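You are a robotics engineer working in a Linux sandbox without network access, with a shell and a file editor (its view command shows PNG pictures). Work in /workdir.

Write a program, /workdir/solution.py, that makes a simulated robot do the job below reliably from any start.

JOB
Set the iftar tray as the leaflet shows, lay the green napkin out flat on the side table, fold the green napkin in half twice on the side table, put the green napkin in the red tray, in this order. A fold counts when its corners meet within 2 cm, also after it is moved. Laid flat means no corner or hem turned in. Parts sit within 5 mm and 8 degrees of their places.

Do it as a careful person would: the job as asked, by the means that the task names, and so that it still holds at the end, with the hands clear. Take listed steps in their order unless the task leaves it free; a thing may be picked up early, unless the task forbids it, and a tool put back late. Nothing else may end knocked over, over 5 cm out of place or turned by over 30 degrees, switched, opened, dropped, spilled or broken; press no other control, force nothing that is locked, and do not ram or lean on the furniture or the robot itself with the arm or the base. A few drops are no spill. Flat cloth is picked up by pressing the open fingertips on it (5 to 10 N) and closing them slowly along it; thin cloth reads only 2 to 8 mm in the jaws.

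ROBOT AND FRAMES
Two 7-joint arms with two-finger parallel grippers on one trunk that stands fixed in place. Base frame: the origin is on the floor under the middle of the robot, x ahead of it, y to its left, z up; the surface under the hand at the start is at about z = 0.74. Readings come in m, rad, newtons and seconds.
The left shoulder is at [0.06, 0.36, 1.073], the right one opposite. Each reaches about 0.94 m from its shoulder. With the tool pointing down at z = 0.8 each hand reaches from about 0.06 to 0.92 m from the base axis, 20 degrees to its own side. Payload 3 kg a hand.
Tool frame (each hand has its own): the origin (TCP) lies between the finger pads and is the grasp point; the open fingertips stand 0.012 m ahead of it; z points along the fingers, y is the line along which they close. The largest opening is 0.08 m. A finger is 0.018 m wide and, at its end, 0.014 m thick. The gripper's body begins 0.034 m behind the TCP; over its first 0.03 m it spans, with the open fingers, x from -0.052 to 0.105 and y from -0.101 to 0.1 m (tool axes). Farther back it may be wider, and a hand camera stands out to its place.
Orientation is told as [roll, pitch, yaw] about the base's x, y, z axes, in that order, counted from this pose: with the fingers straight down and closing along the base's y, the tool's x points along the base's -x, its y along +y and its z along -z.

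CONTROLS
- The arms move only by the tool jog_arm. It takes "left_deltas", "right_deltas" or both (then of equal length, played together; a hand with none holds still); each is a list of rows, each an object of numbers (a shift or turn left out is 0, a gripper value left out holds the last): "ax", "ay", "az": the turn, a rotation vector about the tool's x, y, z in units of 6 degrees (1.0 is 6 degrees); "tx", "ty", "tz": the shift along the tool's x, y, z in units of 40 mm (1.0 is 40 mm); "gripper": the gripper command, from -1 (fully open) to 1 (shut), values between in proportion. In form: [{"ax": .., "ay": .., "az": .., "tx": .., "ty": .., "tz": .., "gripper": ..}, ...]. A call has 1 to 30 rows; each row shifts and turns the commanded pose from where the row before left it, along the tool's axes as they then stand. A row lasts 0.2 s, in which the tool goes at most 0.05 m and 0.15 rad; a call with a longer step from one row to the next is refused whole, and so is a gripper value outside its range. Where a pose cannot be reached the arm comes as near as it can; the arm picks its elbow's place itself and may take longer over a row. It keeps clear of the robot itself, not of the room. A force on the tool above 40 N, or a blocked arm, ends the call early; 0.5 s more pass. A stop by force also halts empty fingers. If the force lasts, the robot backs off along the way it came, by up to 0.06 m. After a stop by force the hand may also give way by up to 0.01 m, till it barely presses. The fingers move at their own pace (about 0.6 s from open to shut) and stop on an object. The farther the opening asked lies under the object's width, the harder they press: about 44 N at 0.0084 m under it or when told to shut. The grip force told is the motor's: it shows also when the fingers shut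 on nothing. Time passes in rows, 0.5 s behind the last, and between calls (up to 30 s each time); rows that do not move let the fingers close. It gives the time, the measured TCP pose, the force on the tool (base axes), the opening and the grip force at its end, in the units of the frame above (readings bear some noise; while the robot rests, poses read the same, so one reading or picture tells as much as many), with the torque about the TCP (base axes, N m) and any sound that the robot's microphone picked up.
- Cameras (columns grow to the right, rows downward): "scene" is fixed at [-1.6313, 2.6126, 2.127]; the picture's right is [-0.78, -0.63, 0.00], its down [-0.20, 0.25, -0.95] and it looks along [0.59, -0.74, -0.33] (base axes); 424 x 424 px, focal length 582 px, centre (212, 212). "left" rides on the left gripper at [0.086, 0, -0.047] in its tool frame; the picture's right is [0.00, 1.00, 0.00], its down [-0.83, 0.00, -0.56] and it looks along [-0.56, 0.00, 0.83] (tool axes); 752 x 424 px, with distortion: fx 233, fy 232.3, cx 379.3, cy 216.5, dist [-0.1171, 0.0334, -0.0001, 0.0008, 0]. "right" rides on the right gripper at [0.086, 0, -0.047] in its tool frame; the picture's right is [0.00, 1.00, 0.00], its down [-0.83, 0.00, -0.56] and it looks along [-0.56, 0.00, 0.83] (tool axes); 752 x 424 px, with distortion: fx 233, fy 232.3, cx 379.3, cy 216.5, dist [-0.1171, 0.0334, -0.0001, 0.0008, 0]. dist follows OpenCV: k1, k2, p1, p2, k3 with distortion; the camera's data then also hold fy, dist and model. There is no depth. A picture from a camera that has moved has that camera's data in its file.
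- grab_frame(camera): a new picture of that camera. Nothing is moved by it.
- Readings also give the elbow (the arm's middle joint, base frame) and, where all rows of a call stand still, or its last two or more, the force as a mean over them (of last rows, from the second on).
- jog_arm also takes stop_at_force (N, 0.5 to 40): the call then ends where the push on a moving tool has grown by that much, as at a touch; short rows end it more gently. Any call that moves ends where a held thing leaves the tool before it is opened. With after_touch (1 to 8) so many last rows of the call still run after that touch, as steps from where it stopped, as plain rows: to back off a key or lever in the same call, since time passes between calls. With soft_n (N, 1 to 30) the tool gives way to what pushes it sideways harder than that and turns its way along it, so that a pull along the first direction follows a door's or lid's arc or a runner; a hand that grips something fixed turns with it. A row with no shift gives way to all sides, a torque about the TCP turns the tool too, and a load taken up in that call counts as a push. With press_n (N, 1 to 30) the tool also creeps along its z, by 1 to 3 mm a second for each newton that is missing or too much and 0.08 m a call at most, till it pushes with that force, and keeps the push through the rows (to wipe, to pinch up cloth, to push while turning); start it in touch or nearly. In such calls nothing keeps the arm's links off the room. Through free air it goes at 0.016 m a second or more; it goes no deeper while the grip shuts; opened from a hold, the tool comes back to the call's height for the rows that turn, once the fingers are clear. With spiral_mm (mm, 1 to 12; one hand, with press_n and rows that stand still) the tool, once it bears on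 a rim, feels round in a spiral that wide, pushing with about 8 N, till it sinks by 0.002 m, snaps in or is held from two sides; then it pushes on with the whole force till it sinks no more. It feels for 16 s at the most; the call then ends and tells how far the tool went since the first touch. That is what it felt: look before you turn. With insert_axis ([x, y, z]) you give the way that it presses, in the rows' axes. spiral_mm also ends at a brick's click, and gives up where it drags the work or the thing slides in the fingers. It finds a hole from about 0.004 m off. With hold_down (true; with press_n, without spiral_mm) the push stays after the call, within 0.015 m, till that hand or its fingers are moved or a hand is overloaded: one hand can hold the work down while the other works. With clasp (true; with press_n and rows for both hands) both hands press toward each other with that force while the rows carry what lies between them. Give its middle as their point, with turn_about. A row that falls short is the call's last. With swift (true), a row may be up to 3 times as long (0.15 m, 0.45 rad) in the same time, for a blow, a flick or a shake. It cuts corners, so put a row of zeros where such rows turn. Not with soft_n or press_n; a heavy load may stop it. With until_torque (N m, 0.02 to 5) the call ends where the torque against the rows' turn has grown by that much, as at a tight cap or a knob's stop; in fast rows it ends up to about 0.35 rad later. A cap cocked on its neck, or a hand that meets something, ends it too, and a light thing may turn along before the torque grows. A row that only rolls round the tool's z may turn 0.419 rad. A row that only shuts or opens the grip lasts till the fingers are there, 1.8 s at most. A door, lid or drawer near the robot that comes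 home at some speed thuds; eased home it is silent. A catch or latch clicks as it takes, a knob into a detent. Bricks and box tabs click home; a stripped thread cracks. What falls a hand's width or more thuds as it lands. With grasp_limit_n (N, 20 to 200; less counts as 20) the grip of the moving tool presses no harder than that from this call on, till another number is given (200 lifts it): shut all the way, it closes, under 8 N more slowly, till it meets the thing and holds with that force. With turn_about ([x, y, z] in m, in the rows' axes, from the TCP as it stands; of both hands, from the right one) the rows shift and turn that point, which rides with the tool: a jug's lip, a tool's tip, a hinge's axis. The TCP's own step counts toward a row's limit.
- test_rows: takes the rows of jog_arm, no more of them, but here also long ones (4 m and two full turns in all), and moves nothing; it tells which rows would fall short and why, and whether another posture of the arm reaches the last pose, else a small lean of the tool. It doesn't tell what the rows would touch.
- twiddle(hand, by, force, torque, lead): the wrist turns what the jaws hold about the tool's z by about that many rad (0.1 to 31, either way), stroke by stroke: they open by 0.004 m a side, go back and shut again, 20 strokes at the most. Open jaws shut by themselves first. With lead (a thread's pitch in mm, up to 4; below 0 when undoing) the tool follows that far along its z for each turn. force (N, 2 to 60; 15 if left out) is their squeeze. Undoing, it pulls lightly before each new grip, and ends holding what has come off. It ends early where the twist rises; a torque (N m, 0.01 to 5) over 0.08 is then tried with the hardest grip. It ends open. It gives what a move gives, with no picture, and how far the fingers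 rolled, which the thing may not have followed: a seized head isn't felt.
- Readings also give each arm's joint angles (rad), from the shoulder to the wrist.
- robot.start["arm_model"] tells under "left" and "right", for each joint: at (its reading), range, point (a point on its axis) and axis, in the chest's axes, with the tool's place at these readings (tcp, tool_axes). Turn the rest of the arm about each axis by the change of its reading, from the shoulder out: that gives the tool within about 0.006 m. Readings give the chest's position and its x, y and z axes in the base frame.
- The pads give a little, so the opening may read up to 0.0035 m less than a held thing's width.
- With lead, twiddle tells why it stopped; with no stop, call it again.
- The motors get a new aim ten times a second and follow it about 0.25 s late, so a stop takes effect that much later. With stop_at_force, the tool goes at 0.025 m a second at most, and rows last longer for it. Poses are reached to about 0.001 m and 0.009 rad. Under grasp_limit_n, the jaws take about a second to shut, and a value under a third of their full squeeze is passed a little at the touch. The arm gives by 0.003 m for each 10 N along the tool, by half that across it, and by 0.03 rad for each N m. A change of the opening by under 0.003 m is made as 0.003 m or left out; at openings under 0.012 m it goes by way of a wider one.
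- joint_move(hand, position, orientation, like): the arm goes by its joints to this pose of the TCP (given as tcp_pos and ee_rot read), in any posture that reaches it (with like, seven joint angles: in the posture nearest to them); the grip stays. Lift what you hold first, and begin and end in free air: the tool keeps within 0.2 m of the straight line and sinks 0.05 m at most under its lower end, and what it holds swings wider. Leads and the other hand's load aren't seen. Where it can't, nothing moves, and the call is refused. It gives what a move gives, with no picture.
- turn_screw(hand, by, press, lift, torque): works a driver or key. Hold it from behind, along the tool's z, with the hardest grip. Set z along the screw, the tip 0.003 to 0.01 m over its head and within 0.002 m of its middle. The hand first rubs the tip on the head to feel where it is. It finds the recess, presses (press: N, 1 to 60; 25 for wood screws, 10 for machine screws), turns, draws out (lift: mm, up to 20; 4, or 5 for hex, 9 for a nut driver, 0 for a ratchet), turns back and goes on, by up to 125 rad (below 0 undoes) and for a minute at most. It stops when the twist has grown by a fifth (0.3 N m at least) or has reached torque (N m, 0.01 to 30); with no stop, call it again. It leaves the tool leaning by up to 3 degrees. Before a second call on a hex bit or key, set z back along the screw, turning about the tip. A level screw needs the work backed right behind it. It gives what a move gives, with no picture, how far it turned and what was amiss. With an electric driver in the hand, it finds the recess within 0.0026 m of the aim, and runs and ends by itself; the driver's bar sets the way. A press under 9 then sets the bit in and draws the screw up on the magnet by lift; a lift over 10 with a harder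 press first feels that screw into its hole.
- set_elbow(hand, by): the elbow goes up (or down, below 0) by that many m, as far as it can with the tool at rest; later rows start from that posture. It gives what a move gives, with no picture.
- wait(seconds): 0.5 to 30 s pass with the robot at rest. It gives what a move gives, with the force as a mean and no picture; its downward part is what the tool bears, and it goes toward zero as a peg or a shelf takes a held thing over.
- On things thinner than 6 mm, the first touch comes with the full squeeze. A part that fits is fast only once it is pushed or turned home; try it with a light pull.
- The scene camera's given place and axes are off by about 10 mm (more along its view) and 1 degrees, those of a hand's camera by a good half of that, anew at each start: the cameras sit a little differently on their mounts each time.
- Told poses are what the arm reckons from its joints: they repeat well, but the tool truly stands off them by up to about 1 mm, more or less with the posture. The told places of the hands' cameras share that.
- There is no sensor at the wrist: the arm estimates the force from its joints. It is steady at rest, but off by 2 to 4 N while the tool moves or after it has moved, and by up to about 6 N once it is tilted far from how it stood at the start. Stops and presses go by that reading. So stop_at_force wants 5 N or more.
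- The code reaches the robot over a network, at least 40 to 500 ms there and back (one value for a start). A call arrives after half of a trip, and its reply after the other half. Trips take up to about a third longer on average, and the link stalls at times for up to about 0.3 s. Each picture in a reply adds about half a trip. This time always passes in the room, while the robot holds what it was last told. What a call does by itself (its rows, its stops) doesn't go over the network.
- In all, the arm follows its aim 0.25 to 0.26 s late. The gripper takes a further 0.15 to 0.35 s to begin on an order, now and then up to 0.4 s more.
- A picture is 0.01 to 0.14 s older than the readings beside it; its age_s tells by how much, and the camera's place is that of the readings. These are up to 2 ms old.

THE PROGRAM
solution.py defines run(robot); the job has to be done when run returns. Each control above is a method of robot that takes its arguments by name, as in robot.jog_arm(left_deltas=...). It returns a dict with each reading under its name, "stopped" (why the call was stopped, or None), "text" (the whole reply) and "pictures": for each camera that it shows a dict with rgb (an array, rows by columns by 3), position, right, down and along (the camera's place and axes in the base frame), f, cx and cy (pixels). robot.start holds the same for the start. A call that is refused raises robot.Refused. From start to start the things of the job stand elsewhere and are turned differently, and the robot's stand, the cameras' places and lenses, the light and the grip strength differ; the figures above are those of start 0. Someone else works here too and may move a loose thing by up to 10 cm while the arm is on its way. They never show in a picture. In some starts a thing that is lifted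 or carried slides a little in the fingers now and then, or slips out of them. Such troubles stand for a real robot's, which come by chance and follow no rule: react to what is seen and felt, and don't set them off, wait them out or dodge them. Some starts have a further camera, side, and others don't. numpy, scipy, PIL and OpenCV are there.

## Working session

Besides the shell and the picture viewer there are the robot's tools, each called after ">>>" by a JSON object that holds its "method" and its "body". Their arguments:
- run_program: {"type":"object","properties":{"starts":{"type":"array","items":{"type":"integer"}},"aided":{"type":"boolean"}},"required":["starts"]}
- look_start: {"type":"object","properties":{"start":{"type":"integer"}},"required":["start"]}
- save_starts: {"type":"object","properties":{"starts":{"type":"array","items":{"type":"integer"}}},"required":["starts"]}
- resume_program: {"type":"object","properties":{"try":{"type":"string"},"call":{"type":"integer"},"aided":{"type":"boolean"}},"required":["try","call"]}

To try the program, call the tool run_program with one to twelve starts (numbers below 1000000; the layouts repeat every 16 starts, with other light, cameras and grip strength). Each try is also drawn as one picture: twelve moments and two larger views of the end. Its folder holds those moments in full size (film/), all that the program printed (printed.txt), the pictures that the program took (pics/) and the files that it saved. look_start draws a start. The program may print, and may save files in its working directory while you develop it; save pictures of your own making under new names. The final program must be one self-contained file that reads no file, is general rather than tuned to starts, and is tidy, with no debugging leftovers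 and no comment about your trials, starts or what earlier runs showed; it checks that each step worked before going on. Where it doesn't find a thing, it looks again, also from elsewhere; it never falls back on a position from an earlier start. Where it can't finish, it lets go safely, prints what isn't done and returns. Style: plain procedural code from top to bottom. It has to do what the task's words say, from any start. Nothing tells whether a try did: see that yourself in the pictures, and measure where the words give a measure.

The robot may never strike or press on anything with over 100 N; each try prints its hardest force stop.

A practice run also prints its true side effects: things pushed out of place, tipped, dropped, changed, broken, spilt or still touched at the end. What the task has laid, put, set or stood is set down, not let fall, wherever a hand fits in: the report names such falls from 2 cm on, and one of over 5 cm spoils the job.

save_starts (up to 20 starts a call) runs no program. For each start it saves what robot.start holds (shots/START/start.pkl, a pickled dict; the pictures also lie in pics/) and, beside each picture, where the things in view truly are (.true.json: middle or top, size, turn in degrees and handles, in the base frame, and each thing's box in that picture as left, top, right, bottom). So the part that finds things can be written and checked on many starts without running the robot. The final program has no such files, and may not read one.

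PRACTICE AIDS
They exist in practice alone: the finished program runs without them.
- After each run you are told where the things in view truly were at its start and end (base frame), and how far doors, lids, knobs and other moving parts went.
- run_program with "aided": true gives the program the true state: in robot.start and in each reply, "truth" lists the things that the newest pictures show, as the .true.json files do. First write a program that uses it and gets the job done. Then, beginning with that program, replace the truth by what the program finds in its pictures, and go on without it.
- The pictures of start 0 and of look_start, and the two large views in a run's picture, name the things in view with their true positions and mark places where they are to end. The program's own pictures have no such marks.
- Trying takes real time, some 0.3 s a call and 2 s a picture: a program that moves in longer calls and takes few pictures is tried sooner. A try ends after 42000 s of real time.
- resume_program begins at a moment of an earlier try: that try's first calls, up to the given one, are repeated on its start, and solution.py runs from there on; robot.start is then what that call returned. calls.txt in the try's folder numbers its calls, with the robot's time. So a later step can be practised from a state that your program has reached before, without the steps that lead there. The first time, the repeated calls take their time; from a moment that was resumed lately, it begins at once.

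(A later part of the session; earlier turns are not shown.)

```bash
cd /workdir && wc src/*.py && cat src/j_cloth.py src/k_run.py
```

```text
   218   1055   8672 src/a_motion.py
    91    532   4019 src/b_camera.py
   124    656   5335 src/c_tray.py
   285   1840  14597 src/d_room.py
   313   2219  17223 src/e_parts.py
   467   3124  24128 src/f_setting.py
   164   1203   9053 src/h_napkin.py
   139   1015   8197 src/i_air.py
   425   2897  22154 src/j_cloth.py
    19     80    767 src/k_run.py
  2245  14621 114145 total


# ---------------------------------------------------------------- handling cloth

NAPKIN_TURNS = 48     # how often the napkin is looked at and worked on, at most
PINCH_GAP = 0.04
PINCH_Z = TABLE_Z + TIP + 0.005
# Stances of a pair of hands: the yaw against their way and the pitch, of the left and of the right one.
FACING = ((90, -25), (-90, -12))
FACING_FLIPPED = ((-90, 25), (-90, -12))
ALIKE = ((-90, 0), (-90, 0))
# Ways of drawing hanging cloth down onto the table: distance still to go, height, and the hands' roll.
FLAT_LAY = ((0.29, 0.32, 20), (0.25, 0.28, 20), (0.12, 0.13, 20), (0.03, 0.045, 20), (0.0, 0.03, 20))
HALF_LAY = ((0.23, 0.18, 25), (0.22, 0.15, 25), (0.18, 0.138, 25), (0.145, 0.128, 25), (0.1, 0.11, 25),
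            (0.055, 0.08, 20), (0.02, 0.045, 12), (0.0, 0.028, 5))
# The arc of the second fold: degrees gone, height gained, and the hand's roll.
SWING = ((0, 0, 0), (30, 0.04, 0), (60, 0.051, 0), (80, 0.058, 12), (100, 0.05, 25), (140, 0.035, 22), (160, 0.018, 20), (180, 0, 10))
SWING_BEYOND = 0.003
# The folded napkin's way: part of the way to the tray and height; then distance beyond the middle of its place, and height.
BRUSH = ((0.15, 0.885), (0.35, 0.868), (0.55, 0.85), (0.75, 0.82), (1, 0.805))
OVER_RIM = ((-0.08, 0.805), (-0.03, 0.785), (0.03, 0.775), (0.048, 0.774))


def holds_cloth(hand):
    return 0.0011 < gap(hand) < 0.012


def shut_on_cloth(hand):
    jog({hand: [{"gripper": grip_value(0.022)}, {"gripper": 1.0}, {}]}, grasp_limit_n=200)
    return holds_cloth(hand)


def hover(hand, place, axes):
    """Bring the open fingers over a place on the napkin, and make sure that it still lies under both."""
    travel(hand, (place + 0.05 * UP, axes), 0.86, PINCH_GAP)
    view = look(hand)
    tips = [raised(place[:2] + side * 0.027 * axes[:2, 1] + 0.007 * circle(8), place[2] - TIP) for side in (1, -1)]
    require(sample(cloth_pixels(view), project(view, tips)).mean(1).min() > 0.8, "the napkin is no longer where it was seen")


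def pinch(poses):
    """Press the open fingertips on the cloth, close them along it and lift a little."""
    for hand in poses:
        hover(hand, *poses[hand])
    follow({hand: [(place + rise * UP, axes) for rise in (0.012, 0.005, 0.0)] for hand, (place, axes) in poses.items()}, step=0.015)
    closing = [{"gripper": grip_value(opening)} for opening in (0.033, 0.026, 0.019, 0.012, 0.0)]
    jog({hand: [{}] * 4 + closing + [{}] for hand in poses}, press_n=7, grasp_limit_n=200)
    follow({hand: [(place + 0.02 * UP, axes)] for hand, (place, axes) in poses.items()}, step=0.007)
    require(all(holds_cloth(hand) for hand in poses), "the pinch took no cloth")


def rolled(axes, way, roll):
    """The axes with the wrist leaned along way."""
    return turn(np.cross(UP, at(way, 0)), roll) @ axes


def pair(middle, way, span, z, stance, roll=0.0):
    """Poses of both hands, span apart on a line across way."""
    return {hand: (at(middle - side * left_of(way) * span / 2, z), rolled(attitude(heading(way) + yaw, pitch), way, roll))
            for hand, side, (yaw, pitch) in zip(HANDS, (1, -1), stance)}


def laying(end, span, stance, profile):
    """The steps of both hands along a profile, with less roll where an upright hand's wrist would have to bend back too far."""
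    steps = []
    for back, height, most in profile:
        for roll in np.linspace(most, 0, 11):
            poses = pair(end - back * TOWARD_ROBOT, TOWARD_ROBOT, span, TABLE_Z + height, stance, roll)
            if stance != ALIKE or all(wrist_of(hand, *poses[hand])[2] > -17 for hand in HANDS):
                break
        steps.append(poses)
    return steps


def free_around(points):
    """How far these places on the table keep from its edges, the tray and the leaflet."""
    front, left = S["table"]
    beyond = np.vstack([np.abs(within(S["tray"], points)) - TRAY_HALF, np.abs(within(S["leaflet"], points) - [0, 0.1]) - [0.215, 0.1]])
    apart = np.linalg.norm(np.maximum(beyond, 0), axis=1) + np.minimum(beyond.max(1), 0)
    return min(points[:, 0].min() - front, left - points[:, 1].max(), apart.min())


def best_end(width, span, stance, profile):
    """Where beside the tray a lay of cloth of this width should end, to leave cloth and arms the most room."""
    swept = np.array(list(itertools.product(np.linspace(0, profile[0][0] + 0.01, 7), np.linspace(-width / 2, width / 2, 7))))

    def room(end):
        steps = laying(end, span, stance, (profile[0], profile[-1])) + [pair(end + [0.05, 0], TOWARD_ROBOT, 0.24, PINCH_Z, ALIKE)]
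        reach = min(reach_margin(hand, *poses[hand]) for poses in steps for hand in HANDS)
        return min(free_around(end + swept), reach + 0.015, 0.04) + 0.1 * reach - 0.05 * end[1]

    def passes_tray(end):
        low = np.linspace(profile[-1], np.add(profile[-1], (0.18, 0, 0)), 7)
        return all(clearance(*poses["right"], PINCH_GAP) > 0.008 for poses in laying(end, span + 0.04, stance, low))

    ends = sorted(plan_grid([0.25, S["tray"][1] + 0.2], [0.46, S["tray"][1] + 0.46], 0.0125).reshape(-1, 2), key=room, reverse=True)
    return next(filter(passes_tray, ends), ends[0])


def flat_end():
    return best_end(0.32, 0.267, FACING, FLAT_LAY)


def let_go(hand, opening, shift):
    """Open the fingers a little, draw them off the cloth by shift, and rise."""
    set_fingers(hand, opening)
    place, axes = pose(hand)
    follow({hand: [(place + at(shift, 0.03), axes), (place + at(shift, 0.05), axes), in_reach(hand, at(place, 0.96), axes)]}, step=0.025)


# ---------------------------------------------------------------- spreading the napkin

HANGING = np.array([0.5, 0.18])       # where both hands can work on the napkin in the air
HANGING_Z = 1.36
WING_GAP = 0.038
# Where to pinch it first: from a corner along the hem and inward, and what that is worth.
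PINCH_SPOTS = ((0.057, 0.027, 0), (0.044, 0.027, -0.04), (0.057, 0.057, -0.15), (0.087, 0.027, -0.15), (0.087, 0.057, -0.3))


def watching(aside):
    """The right hand's pose for looking at the hanging napkin, so many degrees round it."""
    return at(HANGING + 0.2 * direction(aside - 81), 1.12), attitude(100 + aside, -65)


def rated_corners(napkin):
    """The napkin's corners with their diagonals, and how good it is to take it up there.

    An open napkin is taken up opposite a neat corner, by the diagonal that it has not just hung from, as hanging stretches that.
    A heap is taken by its plainest corner, a fold where its hems meet."""
    corners = corners_of(napkin)
    for rank, (corner, diagonal) in enumerate(corners):
        way = unit(corner - napkin["middle"])
        if napkin["area"] > 0.55 * NAPKIN ** 2:
            opposite = max(corners, key=lambda far: np.linalg.norm(far[0] - corner))
            yield corner, diagonal, 4 * max(neatness(napkin, *opposite), 0.5) + 0.3 * abs(way @ direction(45))
        else:
            yield corner, diagonal, 0.6 * way @ S["hems"] - 0.22 * min(rank, 2)


def grips_on(hand, napkin):
    """Poses in which the hand can pinch the napkin near a corner, with both fingertips well on the cloth and off the tray's rim.

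    Places where one layer lies flat come first, those that have been tried before come late."""
    spots = []
    for corner, diagonal, rating in rated_corners(napkin):
        for (along, inward, worth), (hem, across) in itertools.product(PINCH_SPOTS, hems_at(diagonal)):
            xy = corner + along * hem + inward * across
            tips = xy + np.outer([-0.027, 0.027], hem)
            in_tray = (np.abs(within(S["tray"], tips)) < TRAY_HALF - 0.025).all()
            if min(depth_in(napkin, tip) for tip in tips) > 0.013 and (in_tray or free_around(tips) > 0.025):
                worth += rating + evenness(napkin, xy, heading(hem)) - 0.2 * tries_near(xy)
                spots.append((worth, at(xy, PINCH_Z + in_tray * (TRAY_Z - TABLE_Z)), heading(across)))
    for _, place, yaw in sorted(spots, key=lambda spot: -spot[0]):
        for pitch, more in itertools.product((0, -12, 12, -22, 22), (0, 180)):
            axes = attitude(yaw + more, pitch)
            if reach_margin(hand, place, axes) > 0.005 and clearance(place, axes, PINCH_GAP) > 0.008:
                yield place, axes


def lift_napkin(hand, napkin):
    """Pinch the napkin and lift it till it hangs. Tells whether this hand had room for that."""
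    place, axes = next(grips_on(hand, napkin), (None, None))
    if place is None:
        return False
    S["tried"].append(place[:2])
    park(other(hand))
    pinch({hand: (place, axes)})
    S["hems"] = np.zeros(2)
    clear, height = place[:2] + 0.4 * (napkin["middle"] - place[:2]), 1.23 if surface_z(place) == TRAY_Z else 1.15
    follow({hand: [in_reach(hand, at(clear, 0.95), axes), in_reach(hand, at(clear, height), attitude(60 if hand == "right" else -60, -30))]})
    require(holds_cloth(hand), "the napkin slipped out")
    return True


def fingers_up(twist, pitch=-160):
    return axes_of([twist, *angles_of("left", attitude(-110, pitch))[1:]])


def see_lowest_corner():
    """Look from beside and from below at the napkin that hangs from the right hand. Gives its lowest tip."""
    move("left", at(HANGING + [0.06, 0.2], 1.2), attitude(-110, -100))
    views = [look("left")]
    for twist in (-170, -110, -50, 10):
        move("left", at(HANGING + [0.05, 0.045] + 0.07 * unit(fingers_up(twist)[:2, 0]), 1.165), fingers_up(twist))
        views.append(look("left"))
    found = lowest_tip(views, pose("right")[0] + [0.02, 0.02, 0])
    require(found and pose("right")[0][2] - found[0][2] > 0.17, "no corner of the napkin hangs free")
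    return found


def take_lowest_corner():
    """Take the hanging napkin's lowest corner with the left hand, and let it hang from that."""
    follow({"right": [(at(HANGING, 1.28), attitude(60, -45)), (at(HANGING, 1.55), attitude(60, -70))]})
    move("left", at(HANGING + [0.01, 0.3], 1.2), attitude(-110, -50), opening=MAX_GAP)
    tip, way, plane = see_lowest_corner()
    if tip[2] > 1.245:
        move("right", pose("right")[0] - (tip[2] - 1.205) * UP, step=0.02)
        tip, way, plane = see_lowest_corner()
    twist = min(range(-140, 40, 3), key=lambda a: abs(fingers_up(a)[:2, 1] @ direction(plane)))
    for depth in (0.02, 0.04):
        follow({"left": [(tip - 0.045 * UP, fingers_up(twist)), (tip + depth * way, fingers_up(twist))]}, step=0.03, opening=MAX_GAP)
        if shut_on_cloth("left"):
            break
    require(holds_cloth("left"), "the left hand missed the corner")
    (top, level), middle = pose("right"), at(HANGING, 1.33)
    span = min(np.linalg.norm(top - tip) - 0.03, 0.25)
    follow({"left": [(middle + span * np.array([0, 0.48, -0.24]), fingers_up(twist, -90)), (middle + [0, 0.48 * span, 0], attitude(-65))],
            "right": [(middle + span * np.array([0, -0.24, 0.4]), level), (middle - [0, 0.52 * span, 0], level)]}, step=0.03)
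    set_fingers("right", MAX_GAP)
    move("right", middle - [0, 0.21, 0])
    swing_to("right", *watching(0), like=[0.6, 0.02, -0.2, 2.14, 1.28, 1.19, -2.06])


def turn_and_watch():
    """Turn the hanging napkin before the right camera. Gives the views as if the camera had gone round it."""
    views = []
    for yaw, aside in np.linspace((-215, 25), (85, -25), 15):
        follow(by_hand([{"left": (at(HANGING, HANGING_Z), attitude(yaw)), "right": watching(aside)}] * (3 if views else 16)))
        view = look("right")
        clear_pixels(view)
        back = turn(UP, -angles_of("left", pose("left")[1])[0])
        views.append(dict(view, tool=(back @ (view["tool"][0] - pose("left")[0]), back @ view["tool"][1])))
    return views


def wing_grasps(views):
    """Ways to take a side corner: cost, the left hand's yaw for it and its yaw once the hem is uncurled, the corner and its wing."""
    hull = hull_of(views, [-0.12, -0.12, -0.34], [0.12, 0.12, -0.2], 0.008)
    for worth, corner, wing in side_corners(views):
        sense = np.sign(np.cross(wing, corner)[2])
        flipped, curl = divmod((sense * heading(-wing) - 45) % 360, 180)
        uncurled = 90 if flipped else -90
        beside = np.vstack([corner, hull[np.abs(hull[:, 2] - corner[2] - 0.016) < 0.025]])
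        for askew, twisted in itertools.product(range(-40, 41, 5), (0, -360, 360)):
            yaw = uncurled + 10 - sense * (curl + 45) + askew + twisted
            jut = ((corner - beside)[:, :2] @ direction(100 - yaw)).max()
            if worth > 0.2 and -220 <= yaw <= 88:
                cost = max(jut - 0.012, 0) / 0.04 + (askew / 70) ** 2 + abs(twisted) / 600 - min(worth, 0.8)
                yield cost, yaw, np.clip(uncurled + twisted, -90, 90), corner, wing


def take_side_corner():
    """Take a corner next to the one that the left hand holds with the right hand. Gives the left yaw that uncurls the hem."""
    for _ in range(2):
        grasps = list(wing_grasps(turn_and_watch()))
        require(grasps, "no side corner of the napkin hangs free")
        _, yaw, uncurled, corner, wing = min(grasps, key=lambda grasp: grasp[0])
        follow(by_hand([{"left": (at(HANGING, HANGING_Z), attitude(yaw)), "right": watching(0)}] * 12))
        place = pose("left")[0] + turn(UP, yaw) @ (corner + 0.015 * wing - 0.016 * unit(corner))
        axes = attitude(100, -100)
        before = place - 0.08 * at(direction(100 + wrap(heading(wing) + yaw - 100) / 2), 0)
        move("right", before, axes, opening=WING_GAP)
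        move("right", place, axes, step=0.02)
        if shut_on_cloth("right"):
            return uncurled
        follow({"right": [(before, axes), watching(0)]}, opening=MAX_GAP)
    raise RuntimeError("the right hand missed the side corner")


def lay_flat(uncurled):
    """Stretch the hem between the two hands, and draw the napkin down onto the table behind it."""
    (top, axes), low = pose("left"), pose("right")[0]
    span, yaw = np.linalg.norm(top - low), angles_of("left", axes)[0]
    steps, end, stance = [], flat_end(), FACING if uncurled < 0 else FACING_FLIPPED
    for part in np.linspace(0, 1, 7)[1:]:
        middle = (1 - part) * (top + low) / 2 + part * np.array([0.54, end[1], 1.14])
        half = unit((1 - part) * unit(top - low) + [0, part, 0]) * span / 2
        steps.append({"left": (middle + half, axes_of([yaw + part * (uncurled - yaw), -25 * part, 0])),
                      "right": (middle - half, attitude(100 - 10 * part, -100 + 88 * part))})
    follow(by_hand(steps))
    require(all(holds_cloth(hand) for hand in HANDS), "a corner slipped out")
    follow(by_hand(laying(end, span, stance, FLAT_LAY)), step=0.023)
    jog({hand: [{"gripper": grip_value(0.06)}] for hand in HANDS})
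    follow(by_hand(laying(end, span + 0.05, stance, ((-0.015, 0.06, 20), (-0.015, 0.08, 20), (0.05, 0.14, 0), (0.05, 0.24, 0)))), step=0.03)


def trail_down(hand):
    """Lay the napkin that hangs from this hand on the table, its lowest corner trailing where the right hand reaches it, and let go."""
    axes = attitude(-60) if hand == "left" else attitude(60, -10)
    start, end = flat_end() + [[0.17, -0.07], [0.03, 0.08 if hand == "left" else 0]]
    if pose(hand)[0][2] > 0.95:
        profile = ((0, 1.2), (0, 1.12), (0.47, 0.92), (0.87, 0.79), (1, 0.768))
        path = [in_reach(hand, at(start + part * (end - start), z), axes) for part, z in profile]
        if not feasible({hand: path}):
            swing_to(hand, *path[0])
        follow({hand: path}, step=0.04)
    else:
        move(hand, at(pose(hand)[0], 0.775), step=0.025)
    let_go(hand, 0.06, 0.015 * unit(end - start))


def spread(napkin):
    """Lay the napkin out flat, or else bring it where the right hand can take it."""
    if lift_napkin("right", napkin):
        take_lowest_corner()
        lay_flat(take_side_corner())
    else:
        require(lift_napkin("left", napkin), "there is no room to pinch the napkin")
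        trail_down("left")


# ---------------------------------------------------------------- folding the napkin, and putting it in the tray

def fold_once(napkin):
    """Pinch the middle line, lift it till both halves hang together, and lay them down."""
    middle, way, span = fold_line(napkin)
    end = best_end(0.31, span, ALIKE, HALF_LAY)
    pinch(pair(middle, way, span, PINCH_Z, ALIKE))
    follow(by_hand([pair(middle, way, span, 0.92, ALIKE, 10)] + laying(end, span, ALIKE, HALF_LAY)), step=0.023)
    require(all(holds_cloth(hand) for hand in HANDS), "the fold slipped out")


def fold_again(shear):
    """Carry the left hand's end of the folded edge in a low arc over the napkin, to where the right hand let go of the other.

    The arc ends a little beyond that, the more so the more the shear has set off the first two layers."""
    beyond = np.array([0, SWING_BEYOND - shear / 3, 0])
    start, end = pose("left")[0], pose("right")[0] - 2 * beyond
    let_go("right", 0.02, 0.004 * TOWARD_ROBOT)
    park("right")
    path = []
    for angle in range(10, 181, 10):
        rise, roll = (np.interp(angle, *np.transpose(SWING)[[0, column]]) for column in (1, 2))
        radius = np.sqrt(np.sum((end - start) ** 2) / 4 - rise ** 2)
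        path.append(((start + end) / 2 + at(radius * direction(90 - angle), rise), rolled(attitude(90 - angle), direction(-angle), roll)))
    follow({"left": path}, step=0.02)
    S["hems"] = direction(-45)
    let_go("left", 0.02, 0.004 * TOWARD_ROBOT)


def slide_over_edge(napkin):
    """Press the fingertips on the folded napkin and slide it till the crease of its second fold juts over the table's edge."""
    edge, outward, width = edge_toward(napkin, LEFTWARD)
    start = edge - outward * width / 2
    goal = np.array([np.clip(start[0], 0.45, 0.55), S["table"][1] + 0.03 - width / 2])
    path = [(at(start + part * (goal - start), PINCH_Z), attitude(-45 + part * (90 - heading(outward)))) for part in np.linspace(0, 1, 16)]
    hover("left", *path[0])
    move("left", *path[0], step=0.015)
    require(not jog({"left": [{}] * 5 + [row_between(a, b) for a, b in zip(path, path[1:])]}, press_n=7), "the napkin did not slide")
    let_go("left", PINCH_GAP, (0, 0))


def take_crease():
    """Raise the jutting crease on one finger, take all its layers by their faces, and lift the napkin till it hangs."""
    x = pose("left")[0][0]

    def beside(out, z, roll=75):
        return np.array([x, S["table"][1] + out, z]), rolled(attitude(0), LEFTWARD, roll)

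    follow({"left": [beside(0.06, 0.85)]}, opening=0.07)
    follow({"left": [beside(0.06, 0.733), beside(0.009, 0.733), beside(0.011, 0.772)]}, step=0.015)
    jog({"left": [{"gripper": grip_value(opening)} for opening in (0.055, 0.04)]})
    require(shut_on_cloth("left"), "the fingers missed the crease")
    follow({"left": [beside(0.0, 0.82, 50), beside(-0.04, 0.87, 20), beside(-0.08, 0.92, 0)]}, step=0.024)


def way_into_tray(start):
    """Poses that draw the hanging napkin along the table and over the rim into the tray's free end, clear of the parts; and their way."""
    way = min((direction(S["tray"][2] + more) for more in (0, 90, 180)), key=lambda w: w[1])
    for aside, roll in itertools.product((0, -0.01, -0.018), (15, 5)):
        middle = placed(S["tray"], FREE_END + [aside, -0.003])
        places = [at(start + part * (middle - 0.2 * way - start), z) for part, z in BRUSH]
        places += [at(middle + along * way, z) for along, z in OVER_RIM]
        path = [in_reach("left", place, rolled(attitude(heading(way) + 90), way, roll)) for place in places]
        if min(clearance(place + ahead * at(way, 0), axes, 0.02, ("tray",)) for place, axes in path for ahead in (0, 0.012)) > 0.008:
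            return path, way
    raise RuntimeError("the hand finds no way into the tray")


def put_in_tray(napkin):
    """Take the folded napkin by its crease and draw it into the tray: the drag keeps its layers together."""
    slide_over_edge(napkin)
    take_crease()
    path, way = way_into_tray(pose("left")[0][:2])
    follow({"left": path}, step=0.02)
    S["hems"] = unit(left_of(way) - way)
    let_go("left", 0.02, 0.012 * way)


def free_the_hands():
    """After a step on the napkin broke off: put down what is held, and take both hands away."""
    holding = [hand for hand in HANDS if holds_cloth(hand)]
    if len(holding) == 2 and pose("left")[0][2] < 0.95:
        attempt(follow, {hand: [(at(pose(hand)[0], 0.78), pose(hand)[1])] for hand in HANDS}, step=0.025)
        holding = []
    empty = [hand for hand in HANDS if hand not in holding[:1]]
    for hand in empty:
        if pose(hand)[0][2] < 0.765:
            attempt(move, hand, at(pose(hand)[0], 0.77), step=0.015)
        set_fingers(hand, 0.05)
    attempt(follow, {hand: [(pose(hand)[0] - 0.06 * pose(hand)[1][:, 2], pose(hand)[1])] for hand in empty})
    for hand in empty:
        attempt(park, hand)
    for hand in holding[:1]:
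        attempt(trail_down, hand)


def see_to_napkin(done):
    """Look at the napkin and do what comes next with it, till it lies folded in the tray. Keeps account in done."""
    mishaps, middle = 0, flat_end() + [0.13, -0.05]
    for turns in range(NAPKIN_TURNS):
        try:
            napkin = see_napkin(middle)
            middle = flat_end() + [0.13, 0]
            in_tray = (np.abs(within(S["tray"], napkin["outline"])) < TRAY_HALF).all()
            on_table = (np.abs(within(S["tray"], napkin["middle"])) > TRAY_HALF + 0.05).any()
            done -= {FOLD}
            if LAY in done and (in_tray and lies_folded(napkin, 0.0) or on_table and lies_folded(napkin, 0.006) and mishaps < 3):
                done.add(FOLD)
                if in_tray:
                    done.add(PUT)
                    return
                put_in_tray(napkin)
                middle = placed(S["tray"], FREE_END)
            elif lies_flat(napkin, np.clip(0.002 * (turns - 2), 0, 0.012)) and mishaps < 3:
                done.add(LAY)
                fold_once(napkin)
                fold_again(shear_of(napkin))
            else:
                mishaps = 0
                spread(napkin)
        except (RuntimeError, S["robot"].Refused) as trouble:
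            print(f"A step with the napkin broke off: {trouble}.")
            mishaps += 1
            free_the_hands()


# ---------------------------------------------------------------- the job

def run(robot):
    S.clear()
    S.update(robot=robot, reading=robot.start, mount={hand: np.zeros(6) for hand in HANDS},
             obstacles={}, wall=-1.0, table=(0.0, 1.0), held=None, loose=[], set=[], tried=[], margin=0.004, hems=np.zeros(2))
    done = set()
    if any(attempt(look_round) for _ in range(3)) and set_tray():
        if row_is_true():
            done.add(SET)
        else:
            print("All parts are on the tray, but a date has rolled off its place in the bowl.")
        see_to_napkin(done)
        for hand in HANDS:
            attempt(park, hand)
    for step in (SET, LAY, FOLD, PUT):
        print(f"{'Done' if step in done else 'NOT done'}: {step}.")
```

```bash
cd /workdir; python -m pyflakes /tmp/sol_new.py 2>&1 | head
```

```text
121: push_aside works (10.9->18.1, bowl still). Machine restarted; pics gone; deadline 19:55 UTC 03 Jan
python3.13: No module named pyflakes
```

```bash
cd /workdir && cat src/*.py > solution.py && python -m py_compile solution.py && cp solution.py final_v2.py && diff <(cat final_v1.py) solution.py | head -150
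```

```text
1040a1041
> STANCES_OVER_BOWL = ((0, 0), (0, -8), (0, -16), (180, 24), (180, 30), (180, 36))    # the hand's yaw from the tray's, and its pitch
1302a1304,1308
> def row_is_true():
>     """Whether each of the three dates in the bowl lies within 5 mm of its place."""
>     return np.abs(np.sort(row_so_far()) - np.sort(DATE_PLACES)).max() < 0.005
> 
> 
1329a1336,1339
> def pitch_of(axes):
>     return np.degrees(np.arcsin(axes[2, 0]))
> 
> 
1331c1341,1343
<     """Poses, as low as the fingers get, that hold a date over its place: they do not fit between it and the bowl's wall."""
---
>     """Poses, as low as the fingers get, that hold a date over its place: they do not fit between it and the bowl's wall.
> 
>     Those that bring a held date down on a flat side come first, as it then does not roll."""
1333c1345
<     for (more, pitch), roll in itertools.product(((0, 0), (0, -8), (0, -16), (180, 24), (180, 30), (180, 36)), (0, -7, 7)):
---
>     for (more, pitch), roll in itertools.product(STANCES_OVER_BOWL, (0, -7, 7)):
1338c1350,1355
<     return sorted(goals, key=lambda goal: goal[0][2] + 0.1 * abs(goal[1][2, 1]) + 0.005 * (wrist_of("right", *goal)[1] / 110) ** 4)
---
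> 
>     def dislike(goal):
>         on_edge = abs(wrap(pitch_of(goal[1]) - pitch_of(S["held"]["origin"][1]), DATE_FACET)) if S["held"] else 0
>         return goal[0][2] + 0.1 * abs(goal[1][2, 1]) + 0.005 * (wrist_of("right", *goal)[1] / 110) ** 4 + 0.0003 * on_edge
> 
>     return sorted(goals, key=dislike)
1377,1384c1394,1420
< def roll_aside(along, beyond):
<     """Roll the first date, that has not stayed in the bowl's middle, on to the place at that side with the shut fingertips."""
<     side, axes = np.sign(along), over_bowl(DATE_IN_HAND)[0][1]
<     corners = box_corners([-0.009, 0.009], [0], [TIP]) @ axes.T
<     edge = corners[(side * corners[:, :2] @ direction(S["tray"][2])).argmax()]
<     start, end = [(at(in_row(side * way) - edge, SEAT_Z["date"] - 0.002 - corners[:, 2].min()), axes)
<                   for way in (abs(along) - 0.015, DATE_PLACES[1] - 0.011 + beyond)]
<     require(come_near([start], lambda g: backed(g, 0.05), 0.0), "the hand finds no room over the bowl")
---
> def behind_date(along, side, axes, height, apart):
>     """The pose in which the shut fingertips, that high over the bowl's floor, stand so far apart behind a date on its way to that side."""
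>     lowest = (box_corners([-0.009, 0.009], [-0.014, 0.014], [TIP]) @ axes.T)[:, 2].min()
>     for back in np.arange(0, 0.035, 0.0003):
>         place = in_row(along - side * back) + (height - HEIGHT["date"] - lowest) * UP
>         across, _, ahead = (in_row(along) - place) @ axes
>         if np.hypot(max(abs(across) - 0.009, 0), max(ahead - TIP, 0)) > HEIGHT["date"] + apart:
>             break
>     return place, axes
> 
> 
> def ways_to_push(along):
>     """First and last poses of pushes that bring a date to the place at its side, the deepest first. The tips rise as it rolls."""
>     side = np.sign(along)
>     for height, roll, (more, pitch) in itertools.product(np.arange(0.002, 0.012, 0.001), (0, -7, 7), STANCES_OVER_BOWL):
>         axes = attitude(S["tray"][2] + more, pitch, roll)
>         start, end = behind_date(along, side, axes, height, 0.002), behind_date(side * DATE_PLACES[1], side, axes, height + 0.002, 0.0)
>         if min(clearance(*start, 0.0), clearance(*end, 0.0)) > 0.001 and min(ease(lifted(start, 0.03), 0.0), ease(lifted(end, 0.025), 0.0)) > 0:
>             yield start, end
> 
> 
> def push_aside(along):
>     """Push the first date, that has not stayed in the bowl's middle, on to the place at that side with the shut fingertips."""
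>     del S["set"][FIRST_DATE:]
>     note_parts()
>     start, end = next(ways_to_push(along), (None, None))
>     require(start and come_near([start], lambda g: lifted(g, 0.045), 0.0), "the hand finds no room in the bowl")
1386c1422
<     move("right", *backed(end, 0.055), step=0.015)
---
>     follow({"right": [lifted(start, 0.012), lifted(start, 0.05)]}, step=0.01)
1395,1397c1431,1433
<         for beyond in (0.001, 0.003, 0.005):
<             if len(row_so_far()) == 1 and 0.0035 < abs(row_so_far()[0]) < DATE_PLACES[1] - 0.0035:
<                 roll_aside(row_so_far()[0], beyond)
---
>         for _ in range(2):
>             if len(row_so_far()) == 1 and 0.003 < abs(row_so_far()[0]) < DATE_PLACES[1] - 0.003:
>                 push_aside(row_so_far()[0])
1412c1448
<         pitch = wrap(np.degrees(np.arcsin(goals[0][1][2, 0])), DATE_FACET)
---
>         pitch = wrap(pitch_of(goals[0][1]), DATE_FACET)
1770c1806
< NAPKIN_TURNS = 40     # how often the napkin is looked at and worked on, at most
---
> NAPKIN_TURNS = 48     # how often the napkin is looked at and worked on, at most
2201c2237,2240
<         done.add(SET)
---
>         if row_is_true():
>             done.add(SET)
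>         else:
>             print("All parts are on the tray, but a date has rolled off its place in the bowl.")
```

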